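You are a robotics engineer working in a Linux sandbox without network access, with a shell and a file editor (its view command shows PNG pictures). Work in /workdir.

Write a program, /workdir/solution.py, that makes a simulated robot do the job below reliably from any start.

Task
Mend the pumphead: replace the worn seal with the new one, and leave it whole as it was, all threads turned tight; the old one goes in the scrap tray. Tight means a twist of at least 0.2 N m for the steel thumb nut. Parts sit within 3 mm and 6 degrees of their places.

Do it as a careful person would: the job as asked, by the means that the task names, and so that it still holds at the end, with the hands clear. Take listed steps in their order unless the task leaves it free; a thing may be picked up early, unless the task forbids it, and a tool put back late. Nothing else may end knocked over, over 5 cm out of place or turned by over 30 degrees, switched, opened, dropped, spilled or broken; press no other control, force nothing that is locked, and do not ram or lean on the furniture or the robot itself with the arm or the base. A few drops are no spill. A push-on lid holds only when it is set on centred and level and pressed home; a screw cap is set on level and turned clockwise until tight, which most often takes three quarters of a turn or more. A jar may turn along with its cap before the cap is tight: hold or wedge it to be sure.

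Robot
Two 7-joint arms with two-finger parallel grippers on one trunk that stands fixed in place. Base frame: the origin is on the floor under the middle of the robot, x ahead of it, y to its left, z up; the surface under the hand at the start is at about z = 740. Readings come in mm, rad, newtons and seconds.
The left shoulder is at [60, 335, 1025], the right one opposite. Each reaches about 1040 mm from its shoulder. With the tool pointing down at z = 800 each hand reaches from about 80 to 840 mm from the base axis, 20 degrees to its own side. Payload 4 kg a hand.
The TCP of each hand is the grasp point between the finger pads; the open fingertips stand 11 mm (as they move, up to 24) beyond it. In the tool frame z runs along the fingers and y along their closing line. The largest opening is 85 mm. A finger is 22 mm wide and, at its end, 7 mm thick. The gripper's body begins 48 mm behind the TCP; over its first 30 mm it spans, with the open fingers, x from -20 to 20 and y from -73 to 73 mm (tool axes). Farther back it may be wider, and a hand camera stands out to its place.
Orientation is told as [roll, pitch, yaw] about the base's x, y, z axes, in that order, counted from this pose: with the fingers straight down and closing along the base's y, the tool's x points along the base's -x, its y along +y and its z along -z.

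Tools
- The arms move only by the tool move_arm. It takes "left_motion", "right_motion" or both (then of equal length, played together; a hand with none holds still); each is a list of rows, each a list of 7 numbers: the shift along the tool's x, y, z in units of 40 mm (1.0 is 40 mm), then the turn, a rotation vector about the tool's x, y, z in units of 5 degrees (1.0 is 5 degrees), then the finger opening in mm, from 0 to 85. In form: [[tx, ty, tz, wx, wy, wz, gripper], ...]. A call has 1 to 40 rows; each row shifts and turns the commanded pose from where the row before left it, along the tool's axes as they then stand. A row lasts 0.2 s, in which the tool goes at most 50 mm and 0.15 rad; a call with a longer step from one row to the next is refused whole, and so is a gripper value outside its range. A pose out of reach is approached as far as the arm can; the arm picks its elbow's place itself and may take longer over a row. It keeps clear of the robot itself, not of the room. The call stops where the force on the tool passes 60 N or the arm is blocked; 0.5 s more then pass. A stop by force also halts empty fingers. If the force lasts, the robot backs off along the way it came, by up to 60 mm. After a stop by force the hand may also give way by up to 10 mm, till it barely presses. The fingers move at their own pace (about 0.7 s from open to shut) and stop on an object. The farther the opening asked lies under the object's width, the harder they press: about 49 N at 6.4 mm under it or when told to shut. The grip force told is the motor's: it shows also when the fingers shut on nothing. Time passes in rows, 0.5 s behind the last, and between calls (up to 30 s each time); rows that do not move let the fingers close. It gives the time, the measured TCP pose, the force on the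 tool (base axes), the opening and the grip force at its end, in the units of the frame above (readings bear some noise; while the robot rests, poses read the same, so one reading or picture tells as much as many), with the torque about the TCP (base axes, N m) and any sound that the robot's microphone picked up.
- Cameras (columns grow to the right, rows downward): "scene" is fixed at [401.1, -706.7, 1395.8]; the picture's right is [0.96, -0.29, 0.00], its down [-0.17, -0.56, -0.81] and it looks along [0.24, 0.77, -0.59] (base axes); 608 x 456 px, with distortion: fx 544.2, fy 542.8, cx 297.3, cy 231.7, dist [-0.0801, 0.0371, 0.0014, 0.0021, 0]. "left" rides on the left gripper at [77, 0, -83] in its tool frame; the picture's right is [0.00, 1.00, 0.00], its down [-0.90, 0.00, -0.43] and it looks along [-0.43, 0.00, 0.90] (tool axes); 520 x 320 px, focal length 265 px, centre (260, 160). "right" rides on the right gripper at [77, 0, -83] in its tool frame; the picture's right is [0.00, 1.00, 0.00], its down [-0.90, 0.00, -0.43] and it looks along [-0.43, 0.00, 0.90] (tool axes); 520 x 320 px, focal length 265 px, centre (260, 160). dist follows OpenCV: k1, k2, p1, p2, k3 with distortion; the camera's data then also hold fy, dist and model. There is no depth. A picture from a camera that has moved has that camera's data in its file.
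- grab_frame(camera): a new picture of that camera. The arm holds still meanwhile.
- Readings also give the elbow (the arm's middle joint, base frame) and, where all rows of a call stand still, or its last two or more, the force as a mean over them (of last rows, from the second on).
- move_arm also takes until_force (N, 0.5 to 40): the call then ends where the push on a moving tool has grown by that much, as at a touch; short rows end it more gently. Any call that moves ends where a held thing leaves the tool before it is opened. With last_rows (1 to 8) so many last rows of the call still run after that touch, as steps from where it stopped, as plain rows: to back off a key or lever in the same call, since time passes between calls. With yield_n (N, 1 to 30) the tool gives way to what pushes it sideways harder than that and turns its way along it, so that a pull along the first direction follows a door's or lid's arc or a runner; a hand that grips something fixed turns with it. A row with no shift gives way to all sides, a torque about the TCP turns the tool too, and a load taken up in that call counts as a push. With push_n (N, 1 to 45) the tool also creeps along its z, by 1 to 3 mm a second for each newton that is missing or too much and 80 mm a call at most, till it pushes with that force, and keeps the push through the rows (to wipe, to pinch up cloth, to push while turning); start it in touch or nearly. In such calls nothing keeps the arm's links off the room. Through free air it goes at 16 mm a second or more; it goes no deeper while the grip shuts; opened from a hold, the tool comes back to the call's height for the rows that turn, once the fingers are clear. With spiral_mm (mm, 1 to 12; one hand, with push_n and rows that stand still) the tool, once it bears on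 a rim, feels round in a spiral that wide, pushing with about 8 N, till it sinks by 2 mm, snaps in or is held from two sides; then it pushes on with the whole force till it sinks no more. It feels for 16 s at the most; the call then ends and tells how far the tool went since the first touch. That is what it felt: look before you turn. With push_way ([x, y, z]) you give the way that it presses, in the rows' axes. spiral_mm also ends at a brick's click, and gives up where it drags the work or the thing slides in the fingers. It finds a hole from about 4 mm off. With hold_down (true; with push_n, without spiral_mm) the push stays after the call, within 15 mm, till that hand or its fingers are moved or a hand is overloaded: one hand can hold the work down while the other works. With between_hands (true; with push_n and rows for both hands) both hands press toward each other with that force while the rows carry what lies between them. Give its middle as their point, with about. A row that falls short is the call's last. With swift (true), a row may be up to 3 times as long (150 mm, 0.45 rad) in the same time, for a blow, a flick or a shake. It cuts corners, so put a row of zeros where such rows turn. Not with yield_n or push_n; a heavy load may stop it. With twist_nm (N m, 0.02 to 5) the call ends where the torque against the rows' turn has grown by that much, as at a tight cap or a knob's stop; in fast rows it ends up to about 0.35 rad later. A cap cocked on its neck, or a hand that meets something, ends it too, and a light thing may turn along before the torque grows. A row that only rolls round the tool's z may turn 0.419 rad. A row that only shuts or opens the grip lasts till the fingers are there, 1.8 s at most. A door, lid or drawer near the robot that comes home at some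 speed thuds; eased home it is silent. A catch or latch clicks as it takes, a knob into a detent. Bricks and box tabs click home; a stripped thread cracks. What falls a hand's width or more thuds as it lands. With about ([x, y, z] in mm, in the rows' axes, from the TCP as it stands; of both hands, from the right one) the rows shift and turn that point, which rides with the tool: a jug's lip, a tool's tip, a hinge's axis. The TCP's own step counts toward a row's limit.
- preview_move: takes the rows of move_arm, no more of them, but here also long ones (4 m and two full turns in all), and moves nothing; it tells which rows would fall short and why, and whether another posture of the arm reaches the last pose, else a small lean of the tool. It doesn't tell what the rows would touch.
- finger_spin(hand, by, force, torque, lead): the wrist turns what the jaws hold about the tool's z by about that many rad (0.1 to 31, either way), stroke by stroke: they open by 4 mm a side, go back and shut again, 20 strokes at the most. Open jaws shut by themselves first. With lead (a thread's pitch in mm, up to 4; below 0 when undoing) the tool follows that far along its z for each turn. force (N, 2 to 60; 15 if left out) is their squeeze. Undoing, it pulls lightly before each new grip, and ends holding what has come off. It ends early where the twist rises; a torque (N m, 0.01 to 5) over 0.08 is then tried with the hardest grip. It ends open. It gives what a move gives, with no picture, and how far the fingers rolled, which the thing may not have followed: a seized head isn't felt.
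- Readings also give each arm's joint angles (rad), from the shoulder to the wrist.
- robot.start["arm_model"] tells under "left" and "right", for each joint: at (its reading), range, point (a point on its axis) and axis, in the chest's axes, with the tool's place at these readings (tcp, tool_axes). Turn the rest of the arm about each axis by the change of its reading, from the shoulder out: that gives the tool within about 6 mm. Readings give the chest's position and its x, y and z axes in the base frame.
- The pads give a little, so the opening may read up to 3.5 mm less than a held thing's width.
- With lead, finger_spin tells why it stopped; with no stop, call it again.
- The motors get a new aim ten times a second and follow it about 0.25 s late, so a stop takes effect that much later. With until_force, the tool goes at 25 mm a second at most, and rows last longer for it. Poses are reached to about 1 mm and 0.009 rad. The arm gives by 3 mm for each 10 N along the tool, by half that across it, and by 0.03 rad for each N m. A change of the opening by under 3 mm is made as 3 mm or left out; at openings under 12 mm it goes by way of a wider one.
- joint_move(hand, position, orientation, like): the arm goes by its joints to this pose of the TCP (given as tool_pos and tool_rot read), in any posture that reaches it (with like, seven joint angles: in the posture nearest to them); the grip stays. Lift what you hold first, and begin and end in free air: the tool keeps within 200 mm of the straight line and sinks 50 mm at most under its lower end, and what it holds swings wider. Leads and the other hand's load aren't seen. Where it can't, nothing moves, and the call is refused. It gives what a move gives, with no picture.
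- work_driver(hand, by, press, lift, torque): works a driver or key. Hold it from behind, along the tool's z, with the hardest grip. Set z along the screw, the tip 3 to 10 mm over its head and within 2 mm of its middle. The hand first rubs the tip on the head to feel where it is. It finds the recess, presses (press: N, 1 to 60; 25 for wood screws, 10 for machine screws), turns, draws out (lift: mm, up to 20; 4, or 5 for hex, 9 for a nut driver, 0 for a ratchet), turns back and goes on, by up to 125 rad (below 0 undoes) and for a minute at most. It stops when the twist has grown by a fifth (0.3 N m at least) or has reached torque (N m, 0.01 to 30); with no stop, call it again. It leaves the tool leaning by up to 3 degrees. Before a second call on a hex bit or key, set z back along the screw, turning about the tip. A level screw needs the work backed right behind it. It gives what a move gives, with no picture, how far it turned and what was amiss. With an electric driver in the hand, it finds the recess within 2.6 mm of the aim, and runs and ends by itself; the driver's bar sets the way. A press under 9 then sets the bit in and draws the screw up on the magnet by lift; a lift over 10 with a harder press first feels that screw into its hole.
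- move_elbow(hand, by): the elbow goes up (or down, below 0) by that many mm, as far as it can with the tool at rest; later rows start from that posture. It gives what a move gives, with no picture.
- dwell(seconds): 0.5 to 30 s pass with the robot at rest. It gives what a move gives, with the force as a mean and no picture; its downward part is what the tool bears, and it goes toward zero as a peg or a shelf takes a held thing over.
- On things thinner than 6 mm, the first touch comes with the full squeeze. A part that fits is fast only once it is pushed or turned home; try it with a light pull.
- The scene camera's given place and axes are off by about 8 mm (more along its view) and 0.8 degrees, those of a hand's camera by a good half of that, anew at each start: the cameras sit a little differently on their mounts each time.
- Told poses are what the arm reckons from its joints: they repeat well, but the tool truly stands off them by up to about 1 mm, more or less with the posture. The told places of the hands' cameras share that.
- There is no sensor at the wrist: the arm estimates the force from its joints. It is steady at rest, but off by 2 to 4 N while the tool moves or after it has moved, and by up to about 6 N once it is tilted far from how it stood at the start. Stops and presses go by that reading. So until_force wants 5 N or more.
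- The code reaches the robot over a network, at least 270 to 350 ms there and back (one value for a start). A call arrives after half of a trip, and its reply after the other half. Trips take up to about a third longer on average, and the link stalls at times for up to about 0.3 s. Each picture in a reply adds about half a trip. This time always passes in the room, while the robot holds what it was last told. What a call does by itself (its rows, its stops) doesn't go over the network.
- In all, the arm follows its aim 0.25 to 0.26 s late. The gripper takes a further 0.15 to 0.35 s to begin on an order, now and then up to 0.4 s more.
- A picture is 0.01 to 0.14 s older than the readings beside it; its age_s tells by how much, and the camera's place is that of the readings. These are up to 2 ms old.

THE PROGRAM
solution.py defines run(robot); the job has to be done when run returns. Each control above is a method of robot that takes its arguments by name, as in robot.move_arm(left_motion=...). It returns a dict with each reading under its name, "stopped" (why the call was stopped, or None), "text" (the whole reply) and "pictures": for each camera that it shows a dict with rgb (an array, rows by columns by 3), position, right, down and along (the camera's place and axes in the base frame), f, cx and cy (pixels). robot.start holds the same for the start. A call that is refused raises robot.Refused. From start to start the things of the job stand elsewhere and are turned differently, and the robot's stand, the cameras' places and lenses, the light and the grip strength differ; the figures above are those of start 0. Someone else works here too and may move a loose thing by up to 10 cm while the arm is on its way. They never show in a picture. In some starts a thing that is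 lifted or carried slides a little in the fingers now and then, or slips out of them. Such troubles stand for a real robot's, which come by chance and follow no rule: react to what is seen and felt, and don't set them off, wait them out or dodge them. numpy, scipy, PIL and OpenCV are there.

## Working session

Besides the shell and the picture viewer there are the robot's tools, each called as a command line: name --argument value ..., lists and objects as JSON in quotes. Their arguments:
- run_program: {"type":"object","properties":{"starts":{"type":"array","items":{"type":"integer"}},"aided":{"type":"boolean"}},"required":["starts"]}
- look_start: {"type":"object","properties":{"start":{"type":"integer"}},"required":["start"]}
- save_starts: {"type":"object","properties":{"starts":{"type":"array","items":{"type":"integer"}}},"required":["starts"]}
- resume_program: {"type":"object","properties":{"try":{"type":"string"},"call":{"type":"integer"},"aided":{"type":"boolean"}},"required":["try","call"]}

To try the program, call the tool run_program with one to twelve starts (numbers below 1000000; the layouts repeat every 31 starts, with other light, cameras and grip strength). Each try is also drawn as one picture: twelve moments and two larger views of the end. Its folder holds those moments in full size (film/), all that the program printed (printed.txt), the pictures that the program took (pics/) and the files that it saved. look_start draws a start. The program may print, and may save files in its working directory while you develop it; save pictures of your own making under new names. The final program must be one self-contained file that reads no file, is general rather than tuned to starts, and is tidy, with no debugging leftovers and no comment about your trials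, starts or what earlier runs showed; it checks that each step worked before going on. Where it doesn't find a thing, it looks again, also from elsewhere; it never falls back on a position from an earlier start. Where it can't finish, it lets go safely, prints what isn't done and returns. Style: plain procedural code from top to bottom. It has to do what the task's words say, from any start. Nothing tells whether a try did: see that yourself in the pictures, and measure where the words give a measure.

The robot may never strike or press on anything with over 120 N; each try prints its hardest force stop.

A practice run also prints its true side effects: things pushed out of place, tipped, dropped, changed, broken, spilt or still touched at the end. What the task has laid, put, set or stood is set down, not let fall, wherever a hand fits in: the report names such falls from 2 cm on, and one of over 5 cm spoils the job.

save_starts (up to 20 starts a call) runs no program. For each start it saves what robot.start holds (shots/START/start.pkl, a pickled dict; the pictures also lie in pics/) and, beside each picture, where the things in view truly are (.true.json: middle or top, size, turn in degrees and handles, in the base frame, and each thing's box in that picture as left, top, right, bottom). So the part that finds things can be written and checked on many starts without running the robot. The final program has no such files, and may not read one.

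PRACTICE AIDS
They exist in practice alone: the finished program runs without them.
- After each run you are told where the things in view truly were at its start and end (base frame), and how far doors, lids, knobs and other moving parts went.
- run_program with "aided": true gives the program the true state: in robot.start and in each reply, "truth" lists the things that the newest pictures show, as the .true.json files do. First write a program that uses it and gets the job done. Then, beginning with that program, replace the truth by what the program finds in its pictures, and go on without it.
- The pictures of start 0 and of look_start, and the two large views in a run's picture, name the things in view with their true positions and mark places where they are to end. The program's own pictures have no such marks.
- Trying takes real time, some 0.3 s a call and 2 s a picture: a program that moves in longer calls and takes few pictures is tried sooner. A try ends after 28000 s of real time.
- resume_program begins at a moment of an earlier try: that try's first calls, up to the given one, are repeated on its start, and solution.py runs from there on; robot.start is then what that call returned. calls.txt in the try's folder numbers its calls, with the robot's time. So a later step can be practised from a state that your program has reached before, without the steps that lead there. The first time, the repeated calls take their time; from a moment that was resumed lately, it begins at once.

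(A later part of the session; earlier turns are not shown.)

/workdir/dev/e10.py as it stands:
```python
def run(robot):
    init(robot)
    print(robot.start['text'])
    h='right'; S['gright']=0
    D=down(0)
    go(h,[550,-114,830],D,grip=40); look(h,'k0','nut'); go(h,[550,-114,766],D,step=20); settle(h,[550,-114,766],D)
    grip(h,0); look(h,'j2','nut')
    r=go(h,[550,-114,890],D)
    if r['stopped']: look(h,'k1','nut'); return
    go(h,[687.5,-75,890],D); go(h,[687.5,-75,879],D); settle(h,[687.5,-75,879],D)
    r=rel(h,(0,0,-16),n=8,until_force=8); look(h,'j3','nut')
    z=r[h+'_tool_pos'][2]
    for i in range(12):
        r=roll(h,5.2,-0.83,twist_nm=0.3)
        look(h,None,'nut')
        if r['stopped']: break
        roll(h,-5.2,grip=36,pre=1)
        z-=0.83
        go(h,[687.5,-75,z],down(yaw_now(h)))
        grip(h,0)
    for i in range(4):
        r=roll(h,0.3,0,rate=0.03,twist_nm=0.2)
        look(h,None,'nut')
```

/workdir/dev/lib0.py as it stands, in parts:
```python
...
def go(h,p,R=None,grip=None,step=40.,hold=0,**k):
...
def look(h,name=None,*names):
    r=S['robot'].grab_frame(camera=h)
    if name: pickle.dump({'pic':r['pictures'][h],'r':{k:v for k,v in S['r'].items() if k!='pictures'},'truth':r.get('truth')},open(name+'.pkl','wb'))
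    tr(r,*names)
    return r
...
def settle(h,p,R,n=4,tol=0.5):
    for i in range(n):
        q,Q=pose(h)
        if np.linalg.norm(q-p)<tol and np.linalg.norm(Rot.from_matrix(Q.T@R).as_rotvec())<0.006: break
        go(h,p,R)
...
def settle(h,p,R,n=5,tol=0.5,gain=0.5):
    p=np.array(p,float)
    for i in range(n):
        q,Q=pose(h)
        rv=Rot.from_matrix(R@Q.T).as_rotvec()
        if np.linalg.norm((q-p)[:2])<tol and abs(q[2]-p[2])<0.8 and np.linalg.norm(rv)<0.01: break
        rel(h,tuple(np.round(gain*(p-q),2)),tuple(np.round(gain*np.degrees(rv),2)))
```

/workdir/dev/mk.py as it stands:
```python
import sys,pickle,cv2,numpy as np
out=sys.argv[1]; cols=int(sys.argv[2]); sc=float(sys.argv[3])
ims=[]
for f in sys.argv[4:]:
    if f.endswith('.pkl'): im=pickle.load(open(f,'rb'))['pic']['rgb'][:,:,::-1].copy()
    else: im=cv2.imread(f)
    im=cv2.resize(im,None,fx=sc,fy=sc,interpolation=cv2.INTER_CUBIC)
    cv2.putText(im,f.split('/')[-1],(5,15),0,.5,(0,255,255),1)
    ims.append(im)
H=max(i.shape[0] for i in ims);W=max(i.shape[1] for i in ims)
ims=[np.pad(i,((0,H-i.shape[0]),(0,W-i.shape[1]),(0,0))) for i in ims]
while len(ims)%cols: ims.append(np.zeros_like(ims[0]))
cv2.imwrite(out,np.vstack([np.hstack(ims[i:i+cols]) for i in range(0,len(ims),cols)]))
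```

resume_program --try "runs/011_start0" --call 312 --aided true

```text
start 0: the program ran to its end; ended at 646 s after 30 calls; force stops 1, the hardest at 60 N; side effects: none; picture: runs/012_start0/film.png
truly, at the start (base frame, mm): wash housing middle [688.0, -50.0, 789.0], turned -90.0 degrees; seal middle [540.0, 94.0, 744.0], turned -150.0 degrees; steel head block middle [688.0, -50.0, 811.0], turned -90.0 degrees; clamp bar middle [688.0, -50.0, 830.0], turned -90.0 degrees; steel thumb nut middle [688.0, -25.0, 842.0], turned -90.0 degrees; steel thumb nut middle [688.0, -75.0, 842.0], turned -90.0 degrees; scrap top [725.0, -233.0, 744.0], turned -79.0 degrees; dark parts board middle [690.0, 191.0, 746.0], turned -97.0 degrees
truly, at the end (base frame, mm): wash housing middle [688.0, -50.0, 789.0], turned -90.0 degrees; steel head block middle [688.0, -49.0, 811.0], turned -90.0 degrees; clamp bar middle [688.0, -50.0, 831.0], turned -90.0 degrees; steel thumb nut middle [556.0, -72.0, 753.0], turned 172.0 degrees; worn seal middle [725.0, -234.0, 748.0], turned -90.0 degrees; scrap top [725.0, -233.0, 744.0], turned -79.0 degrees; scrap tray middle [725.0, -233.0, 751.0], turned -79.0 degrees; pump leaflet middle [969.0, -77.0, 873.0], turned -90.0 degrees; dark parts board middle [690.0, 191.0, 746.0], turned -97.0 degrees; red fitting middle [502.0, 587.0, 747.0], turned 90.0 degrees
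commanded pose is now the measured one
       ['stops so far: 1, the hardest at 60 N']
        j [0.188, 1.162, -0.773, 0.663, 0.696, 1.478, 2.201]
        T steel thumb nut [556.0, -72.0, 753.0] [26.0, 26.0, 15.0] 172.0 90 [734.0, 771.0]
        T steel thumb nut [822.0, 695.0, 756.0] [26.0, 26.0, 15.0] 106.0 90 [740.0, 771.0]
[17] roll 0.30 0 {'twist_nm': 0.2} t=640.2 p=[687.4, -74.3, 861.2] rot=[0.002, 0.003, -0.324] F=[0.6, -0.3, 0.7] T=[0.15, 0.07, -0.19] o=5.7 g=48.4 stop= row 3 (right hand): the torque grew by the amount asked; the commanded pose is now the measured one
       ['stops so far: 1, the hardest at 60 N']
        j [0.188, 1.162, -0.77, 0.663, 0.693, 1.478, 2.183]
        T steel thumb nut [556.0, -72.0, 753.0] [26.0, 26.0, 15.0] 172.0 90 [734.0, 771.0]
        T steel thumb nut [822.0, 695.0, 756.0] [26.0, 26.0, 15.0] 106.0 90 [740.0, 771.0]
[18] roll 0.30 0 {'twist_nm': 0.2} t=642.0 p=[687.4, -74.3, 861.2] rot=[0.0, 0.003, -0.339] F=[-0.2, -0.6, 0.9] T=[0.16, -0.02, -0.22] o=5.7 g=49.1 stop= row 3 (right hand): the torque grew by the amount asked; the commanded pose is now the measured one
       ['stops so far: 1, the hardest at 60 N']
        j [0.19, 1.162, -0.766, 0.663, 0.689, 1.478, 2.169]
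        T steel thumb nut [556.0, -72.0, 753.0] [26.0, 26.0, 15.0] 172.0 90 [734.0, 771.0]
        T steel thumb nut [822.0, 695.0, 756.0] [26.0, 26.0, 15.0] 106.0 90 [740.0, 771.0]
[19] roll 0.30 0 {'twist_nm': 0.2} t=643.6 p=[687.4, -74.3, 861.2] rot=[0.0, 0.004, -0.351] F=[0.4, -0.8, 1.2] T=[0.18, 0.05, -0.18] o=5.7 g=49.0 stop= row 2 (right hand): the torque grew by the amount asked; the commanded pose is now the measured one
       ['stops so far: 1, the hardest at 60 N']
        j [0.192, 1.162, -0.763, 0.661, 0.688, 1.48, 2.161]
        T steel thumb nut [556.0, -72.0, 753.0] [26.0, 26.0, 15.0] 172.0 90 [734.0, 771.0]
        T steel thumb nut [822.0, 695.0, 756.0] [26.0, 26.0, 15.0] 106.0 90 [740.0, 771.0]
[20] roll 0.30 0 {'twist_nm': 0.2} t=645.3 p=[687.4, -74.3, 861.2] rot=[0.0, 0.003, -0.361] F=[0.4, -0.7, 2.1] T=[0.11, 0.13, 0.02] o=5.7 g=48.5 stop= row 2 (right hand): the torque grew by the amount asked; the commanded pose is now the measured one
       ['stops so far: 1, the hardest at 60 N']
        j [0.192, 1.162, -0.759, 0.66, 0.684, 1.48, 2.152]
        T steel thumb nut [556.0, -72.0, 753.0] [26.0, 26.0, 15.0] 172.0 90 [734.0, 771.0]
        T steel thumb nut [822.0, 695.0, 756.0] [26.0, 26.0, 15.0] 106.0 90 [740.0, 771.0]
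```

```bash
cd /workdir; d=$(ls -d runs/* | tail -1); echo $d; head -3 $d/printed.txt;  grep -i -E "sound|thud" $d/printed.txt; cat $d/printed.txt | cut -c1-260 | grep -v -E '562.0, -68|  j \[' | grep -A1 -E "until|twist" | head -50;  tail -1 $d/calls.txt
```

```text
runs/012_start0
clock: 600.7
left_tool_pos: [349.6, 450.0, 1049.9]
left_tool_rot: [0.0, 0.0, 0.0]
       ['heard: thud', 'stops so far: 1, the hardest at 60 N']
[11] rel [  0   0 -16] [0 0 0] {'until_force': 8} t=620.8 p=[686.2, -73.5, 861.8] rot=[-0.002, -0.004, 0.004] F=[0.1, -0.3, 1.1] T=[0.15, 0.09, -0.1] o=10.1 g=49.2 stop=
       ['stops so far: 1, the hardest at 60 N']
--
[12] roll 5.20 -0.83 {'twist_nm': 0.3} t=627.1 p=[686.3, -73.3, 860.5] rot=[0.0, 0.002, 1.088] F=[1.4, 0.1, 0.7] T=[0.04, 0.02, -0.19] o=10.1 g=48.9 stop=
       ['stops so far: 1, the hardest at 60 N']
--
[16] roll 5.20 -0.83 {'twist_nm': 0.3} t=638.5 p=[687.5, -74.3, 861.2] rot=[0.002, 0.004, -0.307] F=[1.2, 0.8, 0.7] T=[0.09, 0.2, -0.2] o=5.7 g=48.4 stop= row 2 (right hand): the torque grew by the amount asked; the commanded pose is now the measured one
       ['stops so far: 1, the hardest at 60 N']
--
[17] roll 0.30 0 {'twist_nm': 0.2} t=640.2 p=[687.4, -74.3, 861.2] rot=[0.002, 0.003, -0.324] F=[0.6, -0.3, 0.7] T=[0.15, 0.07, -0.19] o=5.7 g=48.4 stop= row 3 (right hand): the torque grew by the amount asked; the commanded pose is now the measured one
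       ['stops so far: 1, the hardest at 60 N']
--
[18] roll 0.30 0 {'twist_nm': 0.2} t=642.0 p=[687.4, -74.3, 861.2] rot=[0.0, 0.003, -0.339] F=[-0.2, -0.6, 0.9] T=[0.16, -0.02, -0.22] o=5.7 g=49.1 stop= row 3 (right hand): the torque grew by the amount asked; the commanded pose is now the measured one
       ['stops so far: 1, the hardest at 60 N']
--
[19] roll 0.30 0 {'twist_nm': 0.2} t=643.6 p=[687.4, -74.3, 861.2] rot=[0.0, 0.004, -0.351] F=[0.4, -0.8, 1.2] T=[0.18, 0.05, -0.18] o=5.7 g=49.0 stop= row 2 (right hand): the torque grew by the amount asked; the commanded pose is now the measured one
       ['stops so far: 1, the hardest at 60 N']
--
[20] roll 0.30 0 {'twist_nm': 0.2} t=645.3 p=[687.4, -74.3, 861.2] rot=[0.0, 0.003, -0.361] F=[0.4, -0.7, 2.1] T=[0.11, 0.13, 0.02] o=5.7 g=48.5 stop= row 2 (right hand): the torque grew by the amount asked; the commanded pose is now the measured one
       ['stops so far: 1, the hardest at 60 N']
342 645.7 s grab_frame
```

```bash
cd /workdir; d=runs/012_start0; cat $d/printed.txt | cut -c1-260 | sed -n 18,45p; cd $d; python3 ../../dev/mk.py /tmp/a.png 2 1.2 k0.pkl j[2-3].pkl
```

```text
right joints allow a turn about the tool's z of: [6.283, -1.047]
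chest position: [-0.2, 0.1, 1024.8]
chest axes: [[1.0, -0.0001, 0.0], [0.0001, 1.0, -0.0001], [0.0, 0.0001, 1.0]]
stopped in row 4 (right hand): the held thing left the tool; the commanded pose is now the measured one
[0] go [ 550 -114  830] {} t=601.9 p=[549.9, -113.5, 829.2] rot=[-0.003, -0.003, 0.004] F=[-0.5, 0.6, 1.6] T=[0.1, 0.0, -0.05] o=39.9 g=0.0 stop=
        T steel thumb nut [561.0, -71.0, 747.0] [26.0, 26.0, 15.0] -148.0 0 [740.0, 755.0]
        T steel thumb nut [561.0, -133.0, 747.0] [26.0, 26.0, 15.0] -134.0 0 [740.0, 755.0]
[1] go [ 550 -114  766] {} t=604.0 p=[550.3, -114.3, 777.2] rot=[-0.012, -0.009, -0.007] F=[-5.9, -2.7, 20.8] T=[-0.27, -0.03, -0.24] o=40.7 g=3.7 stop=
[2] rel [-0.15  0.15 -5.6 ] [0.34 0.26 0.2 ] {} t=605.0 p=[550.3, -114.6, 776.8] rot=[-0.016, -0.007, -0.003] F=[-9.4, -5.5, 31.3] T=[-0.58, -0.01, -0.35] o=41.2 g=6.2 stop=
[3] rel [-0.15  0.3  -5.4 ] [0.46 0.2  0.09] {} t=606.1 p=[550.2, -116.8, 775.9] rot=[-0.019, -0.004, -0.012] F=[-11.1, -9.7, 39.0] T=[-0.94, 0.14, -0.37] o=42.4 g=11.1 stop=
[4] rel [-0.1   1.4  -4.95] [0.54 0.11 0.34] {} t=606.9 p=[551.6, -114.5, 762.7] rot=[0.0, 0.002, -0.007] F=[-0.6, -0.4, 1.8] T=[0.18, 0.06, -0.13] o=39.9 g=0.1 stop= row 1 (right hand): the force on the tool passed its limit at 60 N (the readings are from aft
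       ['stops so far: 1, the hardest at 60 N']
[5] rel [-0.8   0.25  1.65] [-0.   -0.06  0.2 ] {} t=608.5 p=[550.9, -113.8, 764.1] rot=[0.0, 0.002, -0.007] F=[-0.1, -1.1, 0.4] T=[0.27, 0.07, -0.12] o=39.9 g=0.0 stop=
       ['stops so far: 1, the hardest at 60 N']
[6] rel [-0.45 -0.1   0.95] [-0.   -0.06  0.2 ] {} t=609.5 p=[549.7, -113.4, 765.2] rot=[0.0, 0.002, -0.007] F=[0.1, -1.4, -0.2] T=[0.36, 0.08, -0.14] o=39.9 g=0.0 stop=
       ['stops so far: 1, the hardest at 60 N']
[7] rel [0 0 0] [0 0 0] {} t=611.3 p=[549.7, -113.4, 765.2] rot=[0.0, 0.002, 0.002] F=[0.0, -0.9, 0.0] T=[0.31, -0.01, -0.12] o=10.1 g=49.0 stop=
       ['stops so far: 1, the hardest at 60 N']
        T steel thumb nut [556.0, -72.0, 753.0] [26.0, 26.0, 15.0] 172.0 90 [734.0, 771.0]
        T steel thumb nut [571.0, -112.0, 753.0] [26.0, 26.0, 15.0] 175.0 90 [735.0, 771.0]
[8] go [ 550 -114  890] {} t=614.1 p=[550.8, -114.7, 888.6] rot=[0.0, 0.0, -0.007] F=[-0.4, 0.1, 0.5] T=[0.14, -0.07, -0.03] o=10.1 g=48.8 stop=
       ['stops so far: 1, the hardest at 60 N']
[9] go [687.5 -75.  890. ] {} t=616.6 p=[687.8, -76.1, 891.7] rot=[0.003, 0.002, 0.001] F=[-1.0, -0.2, -1.1] T=[0.13, -0.12, -0.02] o=10.1 g=49.1 stop=
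       ['stops so far: 1, the hardest at 60 N']
[10] go [687.5 -75.  879. ] {} t=617.6 p=[687.5, -75.2, 878.7] rot=[0.002, -0.002, 0.002] F=[-0.2, -0.8, -0.1] T=[0.1, -0.08, -0.07] o=10.1 g=48.6 stop=
       ['stops so far: 1, the hardest at 60 N']
[11] rel [  0   0 -16] [0 0 0] {'until_force': 8} t=620.8 p=[686.2, -73.5, 861.8] rot=[-0.002, -0.004, 0.004] F=[0.1, -0.3, 1.1] T=[0.15, 0.09, -0.1] o=10.1 g=49.2 stop=
       ['stops so far: 1, the hardest at 60 N']
```

View /tmp/a.png

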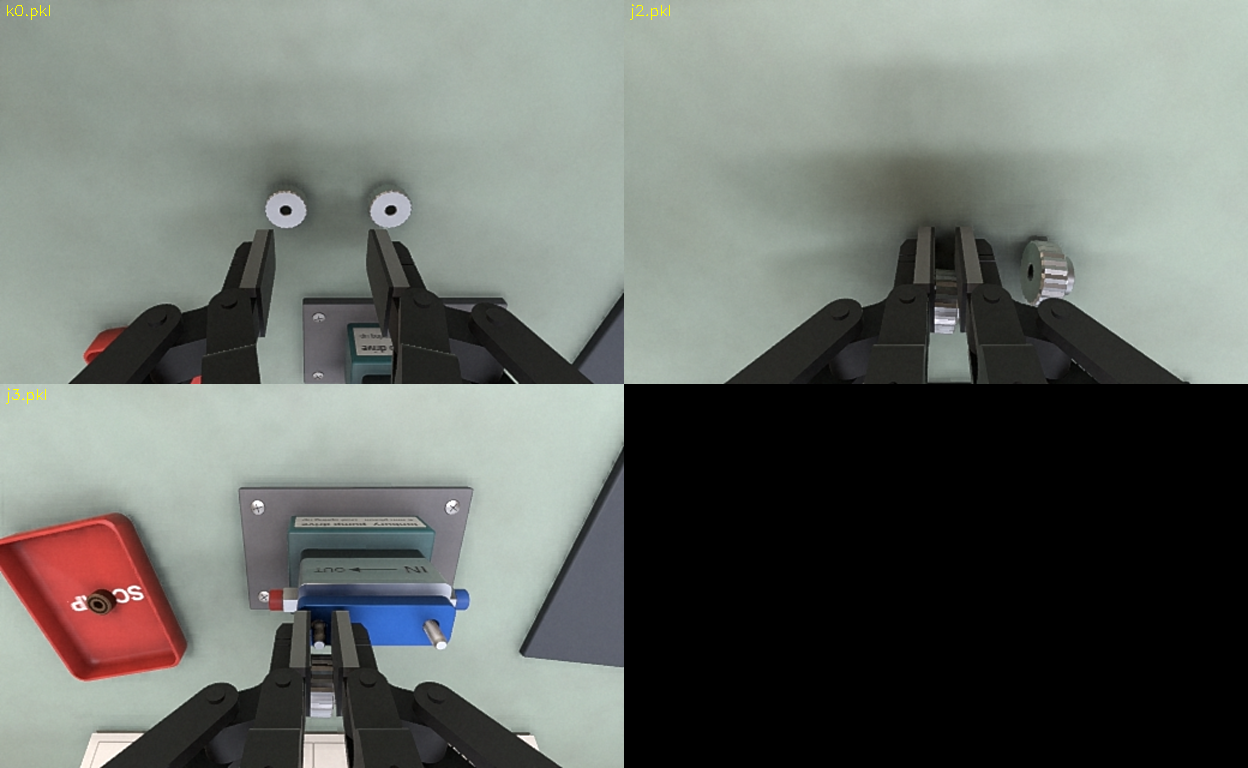

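```bash
cd /workdir; python3 - <<'E'
s=open('dev/e10.py').read()
s=s.replace("    print(robot.start['text'])\n","")
s=s.replace("look(h,'k0','nut'); go(h,[550,-114,766],D,step=20); settle(h,[550,-114,766],D)","c=min([o['centre'] for o in look(h,'k0','nut')['truth'] if 'nut' in o['name']],key=lambda c:c[1]); go(h,[c[0],c[1],800],D); go(h,[c[0],c[1],766],D,step=20); settle(h,[c[0],c[1],766],D)")
open('dev/e10.py','w').write(s)
E
cat dev/lib0.py dev/e10.py > solution.py
```

```text
(no output)
```

resume_program --try "runs/011_start0" --call 312 --aided true

```text
start 0: the program ran to its end; ended at 740 s after 62 calls; force stops 0; side effects: ph nut1 is still touched; picture: runs/013_start0/film.png
truly, at the start (base frame, mm): wash housing middle [688.0, -50.0, 789.0], turned -90.0 degrees; seal middle [540.0, 94.0, 744.0], turned -150.0 degrees; steel head block middle [688.0, -50.0, 811.0], turned -90.0 degrees; clamp bar middle [688.0, -50.0, 830.0], turned -90.0 degrees; steel thumb nut middle [688.0, -25.0, 842.0], turned -90.0 degrees; steel thumb nut middle [688.0, -75.0, 842.0], turned -90.0 degrees; scrap top [725.0, -233.0, 744.0], turned -79.0 degrees; dark parts board middle [690.0, 191.0, 746.0], turned -97.0 degrees
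truly, at the end (base frame, mm): wash housing middle [688.0, -50.0, 789.0], turned -90.0 degrees; steel head block middle [688.0, -49.0, 811.0], turned -90.0 degrees; clamp bar middle [688.0, -50.0, 830.0], turned -90.0 degrees; steel thumb nut middle [561.0, -71.0, 747.0], turned -148.0 degrees; steel thumb nut middle [688.0, -75.0, 842.0], turned -152.0 degrees; worn seal middle [725.0, -234.0, 748.0], turned -90.0 degrees; scrap top [725.0, -233.0, 744.0], turned -79.0 degrees; scrap tray middle [725.0, -233.0, 751.0], turned -79.0 degrees; pump leaflet middle [969.0, -77.0, 873.0], turned -90.0 degrees; dark parts board middle [690.0, 191.0, 746.0], turned -97.0 degrees; red fitting middle [502.0, 587.0, 747.0], turned 90.0 degrees
2 stop=
[42] roll 5.20 -0.83 {'twist_nm': 0.3} t=732.5 p=[687.5, -74.6, 859.6] rot=[-0.002, 0.005, -1.33] F=[0.0, -2.3, 0.7] T=[0.41, -0.09, -0.17] o=25.2 g=48.6 stop= row 5 (right hand): the torque grew by the amount asked; the commanded pose is now the measured one
        j [0.358, 1.072, -0.084, 0.686, 0.07, 1.388, 1.4]
        T steel thumb nut [561.0, -71.0, 747.0] [26.0, 26.0, 15.0] -148.0 0 [740.0, 755.0]
        T steel thumb nut [688.0, -75.0, 842.0] [26.0, 26.0, 15.0] -149.0 0 [835.0, 850.0]
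[43] roll 0.30 0 {'twist_nm': 0.2} t=734.1 p=[687.5, -74.4, 859.6] rot=[-0.004, 0.003, -1.337] F=[-0.1, -2.6, 1.7] T=[0.34, 0.07, -0.18] o=25.2 g=49.3 stop= row 2 (right hand): the torque grew by the amount asked; the commanded pose is now the measured one
        j [0.36, 1.073, -0.082, 0.681, 0.07, 1.391, 1.395]
        T steel thumb nut [561.0, -71.0, 747.0] [26.0, 26.0, 15.0] -148.0 0 [740.0, 755.0]
        T steel thumb nut [688.0, -75.0, 842.0] [26.0, 26.0, 15.0] -150.0 0 [835.0, 850.0]
[44] roll 0.30 0 {'twist_nm': 0.2} t=735.8 p=[687.5, -74.4, 859.6] rot=[-0.004, 0.004, -1.342] F=[0.0, -0.9, 1.4] T=[0.31, -0.08, -0.19] o=25.2 g=49.2 stop= row 2 (right hand): the torque grew by the amount asked; the commanded pose is now the measured one
        j [0.36, 1.073, -0.082, 0.682, 0.07, 1.391, 1.388]
        T steel thumb nut [561.0, -71.0, 747.0] [26.0, 26.0, 15.0] -148.0 0 [740.0, 755.0]
        T steel thumb nut [688.0, -75.0, 842.0] [26.0, 26.0, 15.0] -151.0 0 [835.0, 850.0]
[45] roll 0.30 0 {'twist_nm': 0.2} t=737.4 p=[687.5, -74.4, 859.6] rot=[-0.002, 0.003, -1.351] F=[-0.1, -1.3, 2.6] T=[0.31, 0.09, -0.23] o=24.8 g=49.0 stop= row 2 (right hand): the torque grew by the amount asked; the commanded pose is now the measured one
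        j [0.36, 1.073, -0.08, 0.682, 0.068, 1.389, 1.381]
        T steel thumb nut [561.0, -71.0, 747.0] [26.0, 26.0, 15.0] -148.0 0 [740.0, 755.0]
        T steel thumb nut [688.0, -75.0, 842.0] [26.0, 26.0, 15.0] -152.0 0 [835.0, 850.0]
[46] roll 0.30 0 {'twist_nm': 0.2} t=739.1 p=[687.5, -74.4, 859.5] rot=[-0.002, 0.004, -1.358] F=[0.8, -0.9, 1.3] T=[0.37, -0.02, -0.27] o=24.8 g=48.9 stop= row 2 (right hand): the torque grew by the amount asked; the commanded pose is now the measured one
        j [0.36, 1.073, -0.08, 0.682, 0.068, 1.389, 1.374]
        T steel thumb nut [561.0, -71.0, 747.0] [26.0, 26.0, 15.0] -148.0 0 [740.0, 755.0]
        T steel thumb nut [688.0, -75.0, 842.0] [26.0, 26.0, 15.0] -152.0 0 [835.0, 850.0]
```

```bash
cd /workdir; d=$(ls -d runs/* | tail -1); echo $d;  grep -i -E "heard" $d/printed.txt; cat $d/printed.txt | cut -c1-230 | grep -v -E 'nut \[56|  j \[' | grep -A1 -E "until|twist" | grep -v '^--' | head -20;  tail -1 $d/calls.txt
```

```text
runs/013_start0
[13] rel [  0   0 -16] [0 0 0] {'until_force': 8} t=619.9 p=[687.3, -74.4, 866.6] rot=[0.004, 0.002, -0.003] F=[-3.4, -1.4, 7.6] T=[0.32, 0.32, -0.02] o=25.2 g=49.2 stop=
        T steel thumb nut [688.0, -75.0, 848.0] [26.0, 26.0, 15.0] -135.0 0 [841.0, 856.0]
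[14] roll 5.20 -0.83 {'twist_nm': 0.3} t=627.3 p=[687.3, -75.0, 865.5] rot=[-0.002, 0.002, 1.08] F=[-3.2, -0.1, 7.3] T=[0.06, 0.21, -0.16] o=25.2 g=48.7 stop=
        T steel thumb nut [688.0, -75.0, 848.0] [26.0, 26.0, 15.0] -73.0 0 [840.0, 855.0]
[18] roll 5.20 -0.83 {'twist_nm': 0.3} t=643.7 p=[687.7, -74.8, 865.0] rot=[0.0, 0.005, 1.075] F=[0.0, -1.2, 2.9] T=[0.25, 0.1, 0.01] o=25.2 g=49.0 stop=
        T steel thumb nut [688.0, -75.0, 847.0] [26.0, 26.0, 15.0] -12.0 0 [839.0, 854.0]
[22] roll 5.20 -0.83 {'twist_nm': 0.3} t=659.1 p=[688.1, -74.2, 864.2] rot=[0.004, 0.005, 1.078] F=[0.8, 2.6, 0.4] T=[0.11, -0.1, -0.01] o=25.2 g=48.7 stop=
        T steel thumb nut [688.0, -75.0, 846.0] [26.0, 26.0, 15.0] 49.0 0 [838.0, 853.0]
[26] roll 5.20 -0.83 {'twist_nm': 0.3} t=674.2 p=[687.2, -75.2, 862.9] rot=[0.0, 0.002, 1.073] F=[-1.0, -2.9, 0.0] T=[0.15, 0.07, -0.01] o=25.2 g=48.7 stop=
        T steel thumb nut [688.0, -75.0, 845.0] [26.0, 26.0, 15.0] 110.0 0 [838.0, 853.0]
[30] roll 5.20 -0.83 {'twist_nm': 0.3} t=689.5 p=[687.2, -74.8, 862.7] rot=[0.0, 0.003, 1.08] F=[0.1, -0.3, 2.4] T=[0.26, 0.02, -0.08] o=25.2 g=48.9 stop=
        T steel thumb nut [688.0, -75.0, 844.0] [26.0, 26.0, 15.0] 171.0 0 [837.0, 852.0]
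[34] roll 5.20 -0.83 {'twist_nm': 0.3} t=705.5 p=[687.8, -74.4, 861.9] rot=[0.002, 0.0, 1.078] F=[0.3, 0.3, 1.3] T=[0.36, -0.03, -0.01] o=25.2 g=48.6 stop=
        T steel thumb nut [688.0, -75.0, 843.0] [26.0, 26.0, 15.0] -129.0 0 [836.0, 851.0]
[38] roll 5.20 -0.83 {'twist_nm': 0.3} t=720.8 p=[687.3, -75.0, 861.0] rot=[0.0, -0.002, 1.08] F=[-0.7, -0.3, 2.2] T=[0.21, 0.18, -0.12] o=25.6 g=49.0 stop=
        T steel thumb nut [688.0, -75.0, 843.0] [26.0, 26.0, 15.0] -68.0 0 [835.0, 850.0]
[42] roll 5.20 -0.83 {'twist_nm': 0.3} t=732.5 p=[687.5, -74.6, 859.6] rot=[-0.002, 0.005, -1.33] F=[0.0, -2.3, 0.7] T=[0.41, -0.09, -0.17] o=25.2 g=48.6 stop= row 5 (right hand): the torque grew by the amount asked; the commanded
        T steel thumb nut [688.0, -75.0, 842.0] [26.0, 26.0, 15.0] -149.0 0 [835.0, 850.0]
[43] roll 0.30 0 {'twist_nm': 0.2} t=734.1 p=[687.5, -74.4, 859.6] rot=[-0.004, 0.003, -1.337] F=[-0.1, -2.6, 1.7] T=[0.34, 0.07, -0.18] o=25.2 g=49.3 stop= row 2 (right hand): the torque grew by the amount asked; the commanded po
        T steel thumb nut [688.0, -75.0, 842.0] [26.0, 26.0, 15.0] -150.0 0 [835.0, 850.0]
374 739.5 s grab_frame
```

```bash
cd /workdir; ls; ls dev runs; cat dev/lib0.py; cat dev/mk.py dev/crop.py
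```

```text
dev
mont.py
pics
runs
shots
show.py
solution.py
start0
dev:
crop.py
e1.py
e10.py
e2.py
e3.py
e4.py
e5.py
e6.py
e7.py
e8.py
e9.py
lib0.py
mk.py

runs:
003_start0
004_start0
005_start0
006_start0
007_start0
008_start0
009_start0
010_start0
011_start0
012_start0
013_start0
import numpy as np, cv2, pickle, time
from scipy.spatial.transform import Rotation as Rot
R0=np.diag([-1.,1.,-1.])
S={}
def rmat(rpy): return Rot.from_euler('xyz',rpy).as_matrix()@R0
def down(yaw=0,pitch=0,roll=0): return rmat(np.radians([roll,pitch,yaw]))
def pose(h):
    r=S['r']; return np.array(r[h+'_tool_pos'],float),rmat(r[h+'_tool_rot'])
def note(r,tag=''):
    S['r']=r
    h=S.get('h','left')
    print(f"[{S.setdefault('n',0)}] {tag} t={r['clock']} p={r[h+'_tool_pos']} rot={r[h+'_tool_rot']} F={r[h+'_contact_force']} T={r[h+'_torque']} o={r[h+'_opening']} g={r[h+'_grip_force']} stop={(r['stopped'] or '')[10:130]}")
    ex=[l for l in r['text'].split('\n') if not l.startswith(('left_','right_','chest','clock','left joints','right joints','stopped in row'))]
    if ex: print('      ',ex)
    S['n']+=1
    return r
def rows_to(p0,Ra,p1,Rb,grip,step=40.,ang=0.14,nmin=1):
    rv=Rot.from_matrix(Ra.T@Rb).as_rotvec()
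    n=int(max(nmin,np.ceil(np.linalg.norm(p1-p0)/step),np.ceil(np.linalg.norm(rv)/ang)))
    rows=[];R=Ra.copy()
    for i in range(n):
        rows.append([*(R.T@((p1-p0)/n)/40),*(np.degrees(rv/n)/5),grip])
        R=R@Rot.from_rotvec(rv/n).as_matrix()
    return [[float(x) for x in r] for r in rows]
def go(h,p,R=None,grip=None,step=40.,hold=0,**k):
    S['h']=h
    p0,Ra=pose(h)
    if R is None:R=Ra
    if grip is None: grip=S.get('g'+h,85)
    S['g'+h]=grip
    rows=rows_to(p0,Ra,np.array(p,float),R,grip,step)+[[0,0,0,0,0,0,grip]]*hold
    while rows:
        r=note(S['robot'].move_arm(**{h+'_motion':rows[:40]},**k),f'go {np.round(p,1)} {k}')
        rows=rows[40:]
        if r['stopped']:break
    return r
def snap(cam,name=None):
    r=S['robot'].grab_frame(camera=cam)
    pic=r['pictures'][cam]
    if name:
        pickle.dump({'pic':pic,'r':{k:v for k,v in r.items() if k!='pictures'}},open(name+'.pkl','wb'))
    return pic
def init(robot):
    S['robot']=robot; S['r']=robot.start
def truth(name,r=None):
    r=r or S['robot'].start
    return [o for o in r['truth'] if o['name']==name]
def rel(h,d=(0,0,0),w=(0,0,0),n=1,grip=None,hold=0,**k):
    S['h']=h
    p0,Ra=pose(h)
    if grip is None: grip=S.get('g'+h,85)
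    S['g'+h]=grip
    row=[*(Ra.T@np.array(d,float)/40/n),*(Ra.T@np.array(w,float)/5/n),grip]
    rows=[[float(x) for x in row]]*n+[[0,0,0,0,0,0,grip]]*hold
    return note(S['robot'].move_arm(**{h+'_motion':rows},**k),f'rel {np.round(d,2)} {np.round(w,2)} {k}')
def tr(r,*names):
    for o in r.get('truth',[]):
        if not names or any(n in o['name'] for n in names): print('        T',o['name'],o.get('centre'),o.get('size'),o.get('yaw'),o.get('tilt'),o.get('foot_top_z'))
def look(h,name=None,*names):
    r=S['robot'].grab_frame(camera=h)
    if name: pickle.dump({'pic':r['pictures'][h],'r':{k:v for k,v in S['r'].items() if k!='pictures'},'truth':r.get('truth')},open(name+'.pkl','wb'))
    tr(r,*names)
    return r
def roll(h,ang,dz=0,grip=None,pre=0,rate=0.41,**k):
    S['h']=h
    if grip is None: grip=S.get('g'+h,85)
    S['g'+h]=grip
    n=int(np.ceil(abs(ang)/rate))
    rows=[[0,0,0,0,0,0,grip]]*pre+[[0,0,-dz/n/40,0,0,float(np.degrees(ang/n)/5),grip]]*n
    r=note(S['robot'].move_arm(**{h+'_motion':rows},**k),f'roll {ang:.2f} {dz} {k}')
    print('        j',r[h+'_joint angles'])
    return r
def yaw_now(h): return np.degrees(S['r'][h+'_tool_rot'][2])
def settle(h,p,R,n=4,tol=0.5):
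    for i in range(n):
        q,Q=pose(h)
        if np.linalg.norm(q-p)<tol and np.linalg.norm(Rot.from_matrix(Q.T@R).as_rotvec())<0.006: break
        go(h,p,R)
def grip(h,g): return rel(h,grip=g,hold=1)
def settle(h,p,R,n=5,tol=0.5,gain=0.5):
    p=np.array(p,float)
    for i in range(n):
        q,Q=pose(h)
        rv=Rot.from_matrix(R@Q.T).as_rotvec()
        if np.linalg.norm((q-p)[:2])<tol and abs(q[2]-p[2])<0.8 and np.linalg.norm(rv)<0.01: break
        rel(h,tuple(np.round(gain*(p-q),2)),tuple(np.round(gain*np.degrees(rv),2)))
import sys,pickle,cv2,numpy as np
out=sys.argv[1]; cols=int(sys.argv[2]); sc=float(sys.argv[3])
ims=[]
for f in sys.argv[4:]:
    if f.endswith('.pkl'): im=pickle.load(open(f,'rb'))['pic']['rgb'][:,:,::-1].copy()
    else: im=cv2.imread(f)
    im=cv2.resize(im,None,fx=sc,fy=sc,interpolation=cv2.INTER_CUBIC)
    cv2.putText(im,f.split('/')[-1],(5,15),0,.5,(0,255,255),1)
    ims.append(im)
H=max(i.shape[0] for i in ims);W=max(i.shape[1] for i in ims)
ims=[np.pad(i,((0,H-i.shape[0]),(0,W-i.shape[1]),(0,0))) for i in ims]
while len(ims)%cols: ims.append(np.zeros_like(ims[0]))
cv2.imwrite(out,np.vstack([np.hstack(ims[i:i+cols]) for i in range(0,len(ims),cols)]))
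import sys,pickle,cv2,numpy as np
out=sys.argv[1]; cols=int(sys.argv[2]); sc=float(sys.argv[3]); x0,y0,x1,y1=map(int,sys.argv[4].split(','))
ims=[]
for f in sys.argv[5:]:
    if f.endswith('.pkl'): im=pickle.load(open(f,'rb'))['pic']['rgb'][:,:,::-1].copy()
    else: im=cv2.imread(f)
    im=cv2.resize(im[y0:y1,x0:x1],None,fx=sc,fy=sc,interpolation=cv2.INTER_CUBIC)
    cv2.putText(im,f.split('/')[-1],(5,15),0,.5,(0,255,255),1)
    ims.append(im)
H=max(i.shape[0] for i in ims);W=max(i.shape[1] for i in ims)
ims=[np.pad(i,((0,H-i.shape[0]),(0,W-i.shape[1]),(0,0))) for i in ims]
while len(ims)%cols: ims.append(np.zeros_like(ims[0]))
cv2.imwrite(out,np.vstack([np.hstack(ims[i:i+cols]) for i in range(0,len(ims),cols)]))
```

```bash
cd /workdir; ls shots/0 shots/0/pics; cat shots/0/pics/000_scene.true.json | head -150; cat shots/0/pics/000_right.json
```

```text
shots/0:
pics
start.pkl

shots/0/pics:
000_left.json
000_left.png
000_left.true.json
000_right.json
000_right.png
000_right.true.json
000_scene.json
000_scene.png
000_scene.true.json
{"time_s": 0.0, "things": [{"name": "wash housing", "centre": [688.0, -50.0, 789.0], "size": [70.0, 34.0, 14.0], "yaw": -90.0, "tilt": 0, "foot_top_z": [782.0, 796.0], "box": [331, 259, 364, 288]}, {"name": "seal", "centre": [540.0, 94.0, 744.0], "size": [18.0, 17.0, 9.0], "yaw": -150.0, "tilt": 0, "foot_top_z": [740.0, 749.0], "box": [241, 252, 251, 261]}, {"name": "steel head block", "centre": [688.0, -50.0, 811.0], "size": [100.0, 34.0, 30.0], "yaw": -90.0, "tilt": 0, "foot_top_z": [796.0, 826.0], "box": [331, 241, 364, 282]}, {"name": "clamp bar", "centre": [688.0, -50.0, 830.0], "size": [70.0, 22.0, 9.0], "yaw": -90.0, "tilt": 0, "foot_top_z": [826.0, 835.0], "box": [336, 239, 362, 267]}, {"name": "steel thumb nut", "centre": [688.0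, -25.0, 842.0], "size": [26.0, 26.0, 15.0], "yaw": -90.0, "tilt": 0, "foot_top_z": [835.0, 850.0], "box": [336, 230, 351, 244]}, {"name": "steel thumb nut", "centre": [688.0, -75.0, 842.0], "size": [26.0, 26.0, 15.0], "yaw": -90.0, "tilt": 0, "foot_top_z": [835.0, 850.0], "box": [346, 247, 362, 261]}, {"name": "scrap", "top": [725.0, -233.0, 744.0], "size": [84.0, 114.0], "yaw": -79.0}, {"name": "dark parts board", "centre": [690.0, 191.0, 746.0], "size": [170.0, 200.0, 13.0], "yaw": -97.0, "tilt": 0, "foot_top_z": [740.0, 753.0], "box": [254, 189, 362, 246]}]}{"position": [322.0, -227.8, 1192.4], "right": [-0.0009, 1.0, -0.0015], "down": [0.9026, 0.0015, 0.4304], "along": [0.4304, -0.0009, -0.9026], "f": 264.8, "cx": 260.0, "cy": 160.0, "age_s": 0.026}
```

View /workdir/start0/pics/000_scene.png

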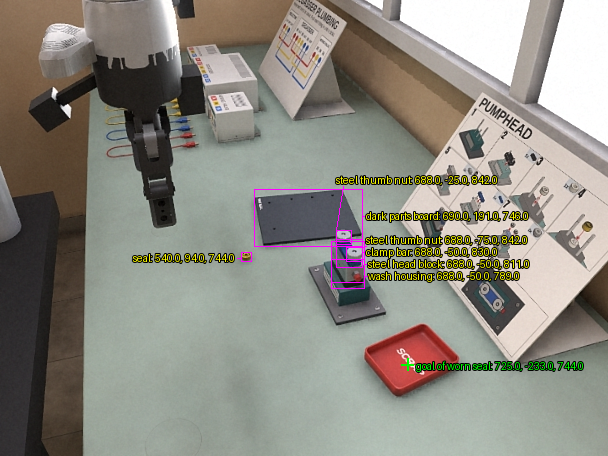

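```bash
cd /workdir; ls runs/*/*.pkl | tr '\n' ' '; python dev/mk.py /tmp/m1.png 3 1.0 runs/003_start0/a*.pkl runs/003_start0/b1.pkl; python dev/mk.py /tmp/m2.png 3 1.0 runs/006_start0/n*.pkl runs/006_start0/c*.pkl;  python dev/mk.py /tmp/m3.png 3 1.0 runs/007_start0/d*.pkl; python dev/mk.py /tmp/m4.png 3 1.0 runs/007_start0/e*.pkl
```

```text
runs/003_start0/a1.pkl runs/003_start0/a2.pkl runs/003_start0/a3.pkl runs/003_start0/a4.pkl runs/003_start0/a5.pkl runs/003_start0/a6.pkl runs/003_start0/a7.pkl runs/003_start0/a8.pkl runs/003_start0/b1.pkl runs/003_start0/b2.pkl runs/003_start0/b3.pkl runs/003_start0/b4.pkl runs/003_start0/b5.pkl runs/003_start0/b6.pkl runs/004_start0/a1.pkl runs/004_start0/a2.pkl runs/004_start0/a3.pkl runs/004_start0/a4.pkl runs/004_start0/a5.pkl runs/004_start0/a6.pkl runs/004_start0/a9.pkl runs/005_start0/a00.pkl runs/005_start0/a01.pkl runs/005_start0/a02.pkl runs/005_start0/a03.pkl runs/005_start0/a04.pkl runs/005_start0/a05.pkl runs/005_start0/a06.pkl runs/005_start0/a07.pkl runs/005_start0/b.pkl runs/006_start0/c0.pkl runs/006_start0/c1.pkl runs/006_start0/n0.pkl runs/006_start0/n1.pkl runs/006_start0/n2.pkl runs/006_start0/n3.pkl runs/006_start0/n4.pkl runs/006_start0/n5.pkl runs/006_start0/n6.pkl runs/007_start0/d0.pkl runs/007_start0/d1.pkl runs/007_start0/d2.pkl runs/007_start0/d3.pkl runs/007_start0/d4.pkl runs/007_start0/d5.pkl runs/007_start0/d6.pkl runs/007_start0/d7.pkl runs/007_start0/d8.pkl runs/007_start0/e0.pkl runs/007_start0/e1.pkl runs/007_start0/e2.pkl runs/007_start0/e3.pkl runs/007_start0/e4.pkl runs/007_start0/e5.pkl runs/007_start0/e6.pkl runs/007_start0/e7.pkl runs/008_start0/f0.pkl runs/008_start0/f1.pkl runs/008_start0/f2.pkl runs/008_start0/f3.pkl runs/008_start0/f4.pkl runs/008_start0/f5.pkl runs/009_start0/f6.pkl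 runs/009_start0/f7.pkl runs/009_start0/f8.pkl runs/009_start0/g0.pkl runs/009_start0/g1.pkl runs/009_start0/g2.pkl runs/009_start0/g3.pkl runs/009_start0/h0.pkl runs/009_start0/h1.pkl runs/009_start0/h2.pkl runs/010_start0/i0.pkl runs/011_start0/j0.pkl runs/011_start0/j1.pkl runs/011_start0/j2.pkl runs/011_start0/j3.pkl runs/012_start0/j2.pkl runs/012_start0/j3.pkl runs/012_start0/k0.pkl runs/013_start0/j2.pkl runs/013_start0/j3.pkl runs/013_start0/k0.pkl 
```

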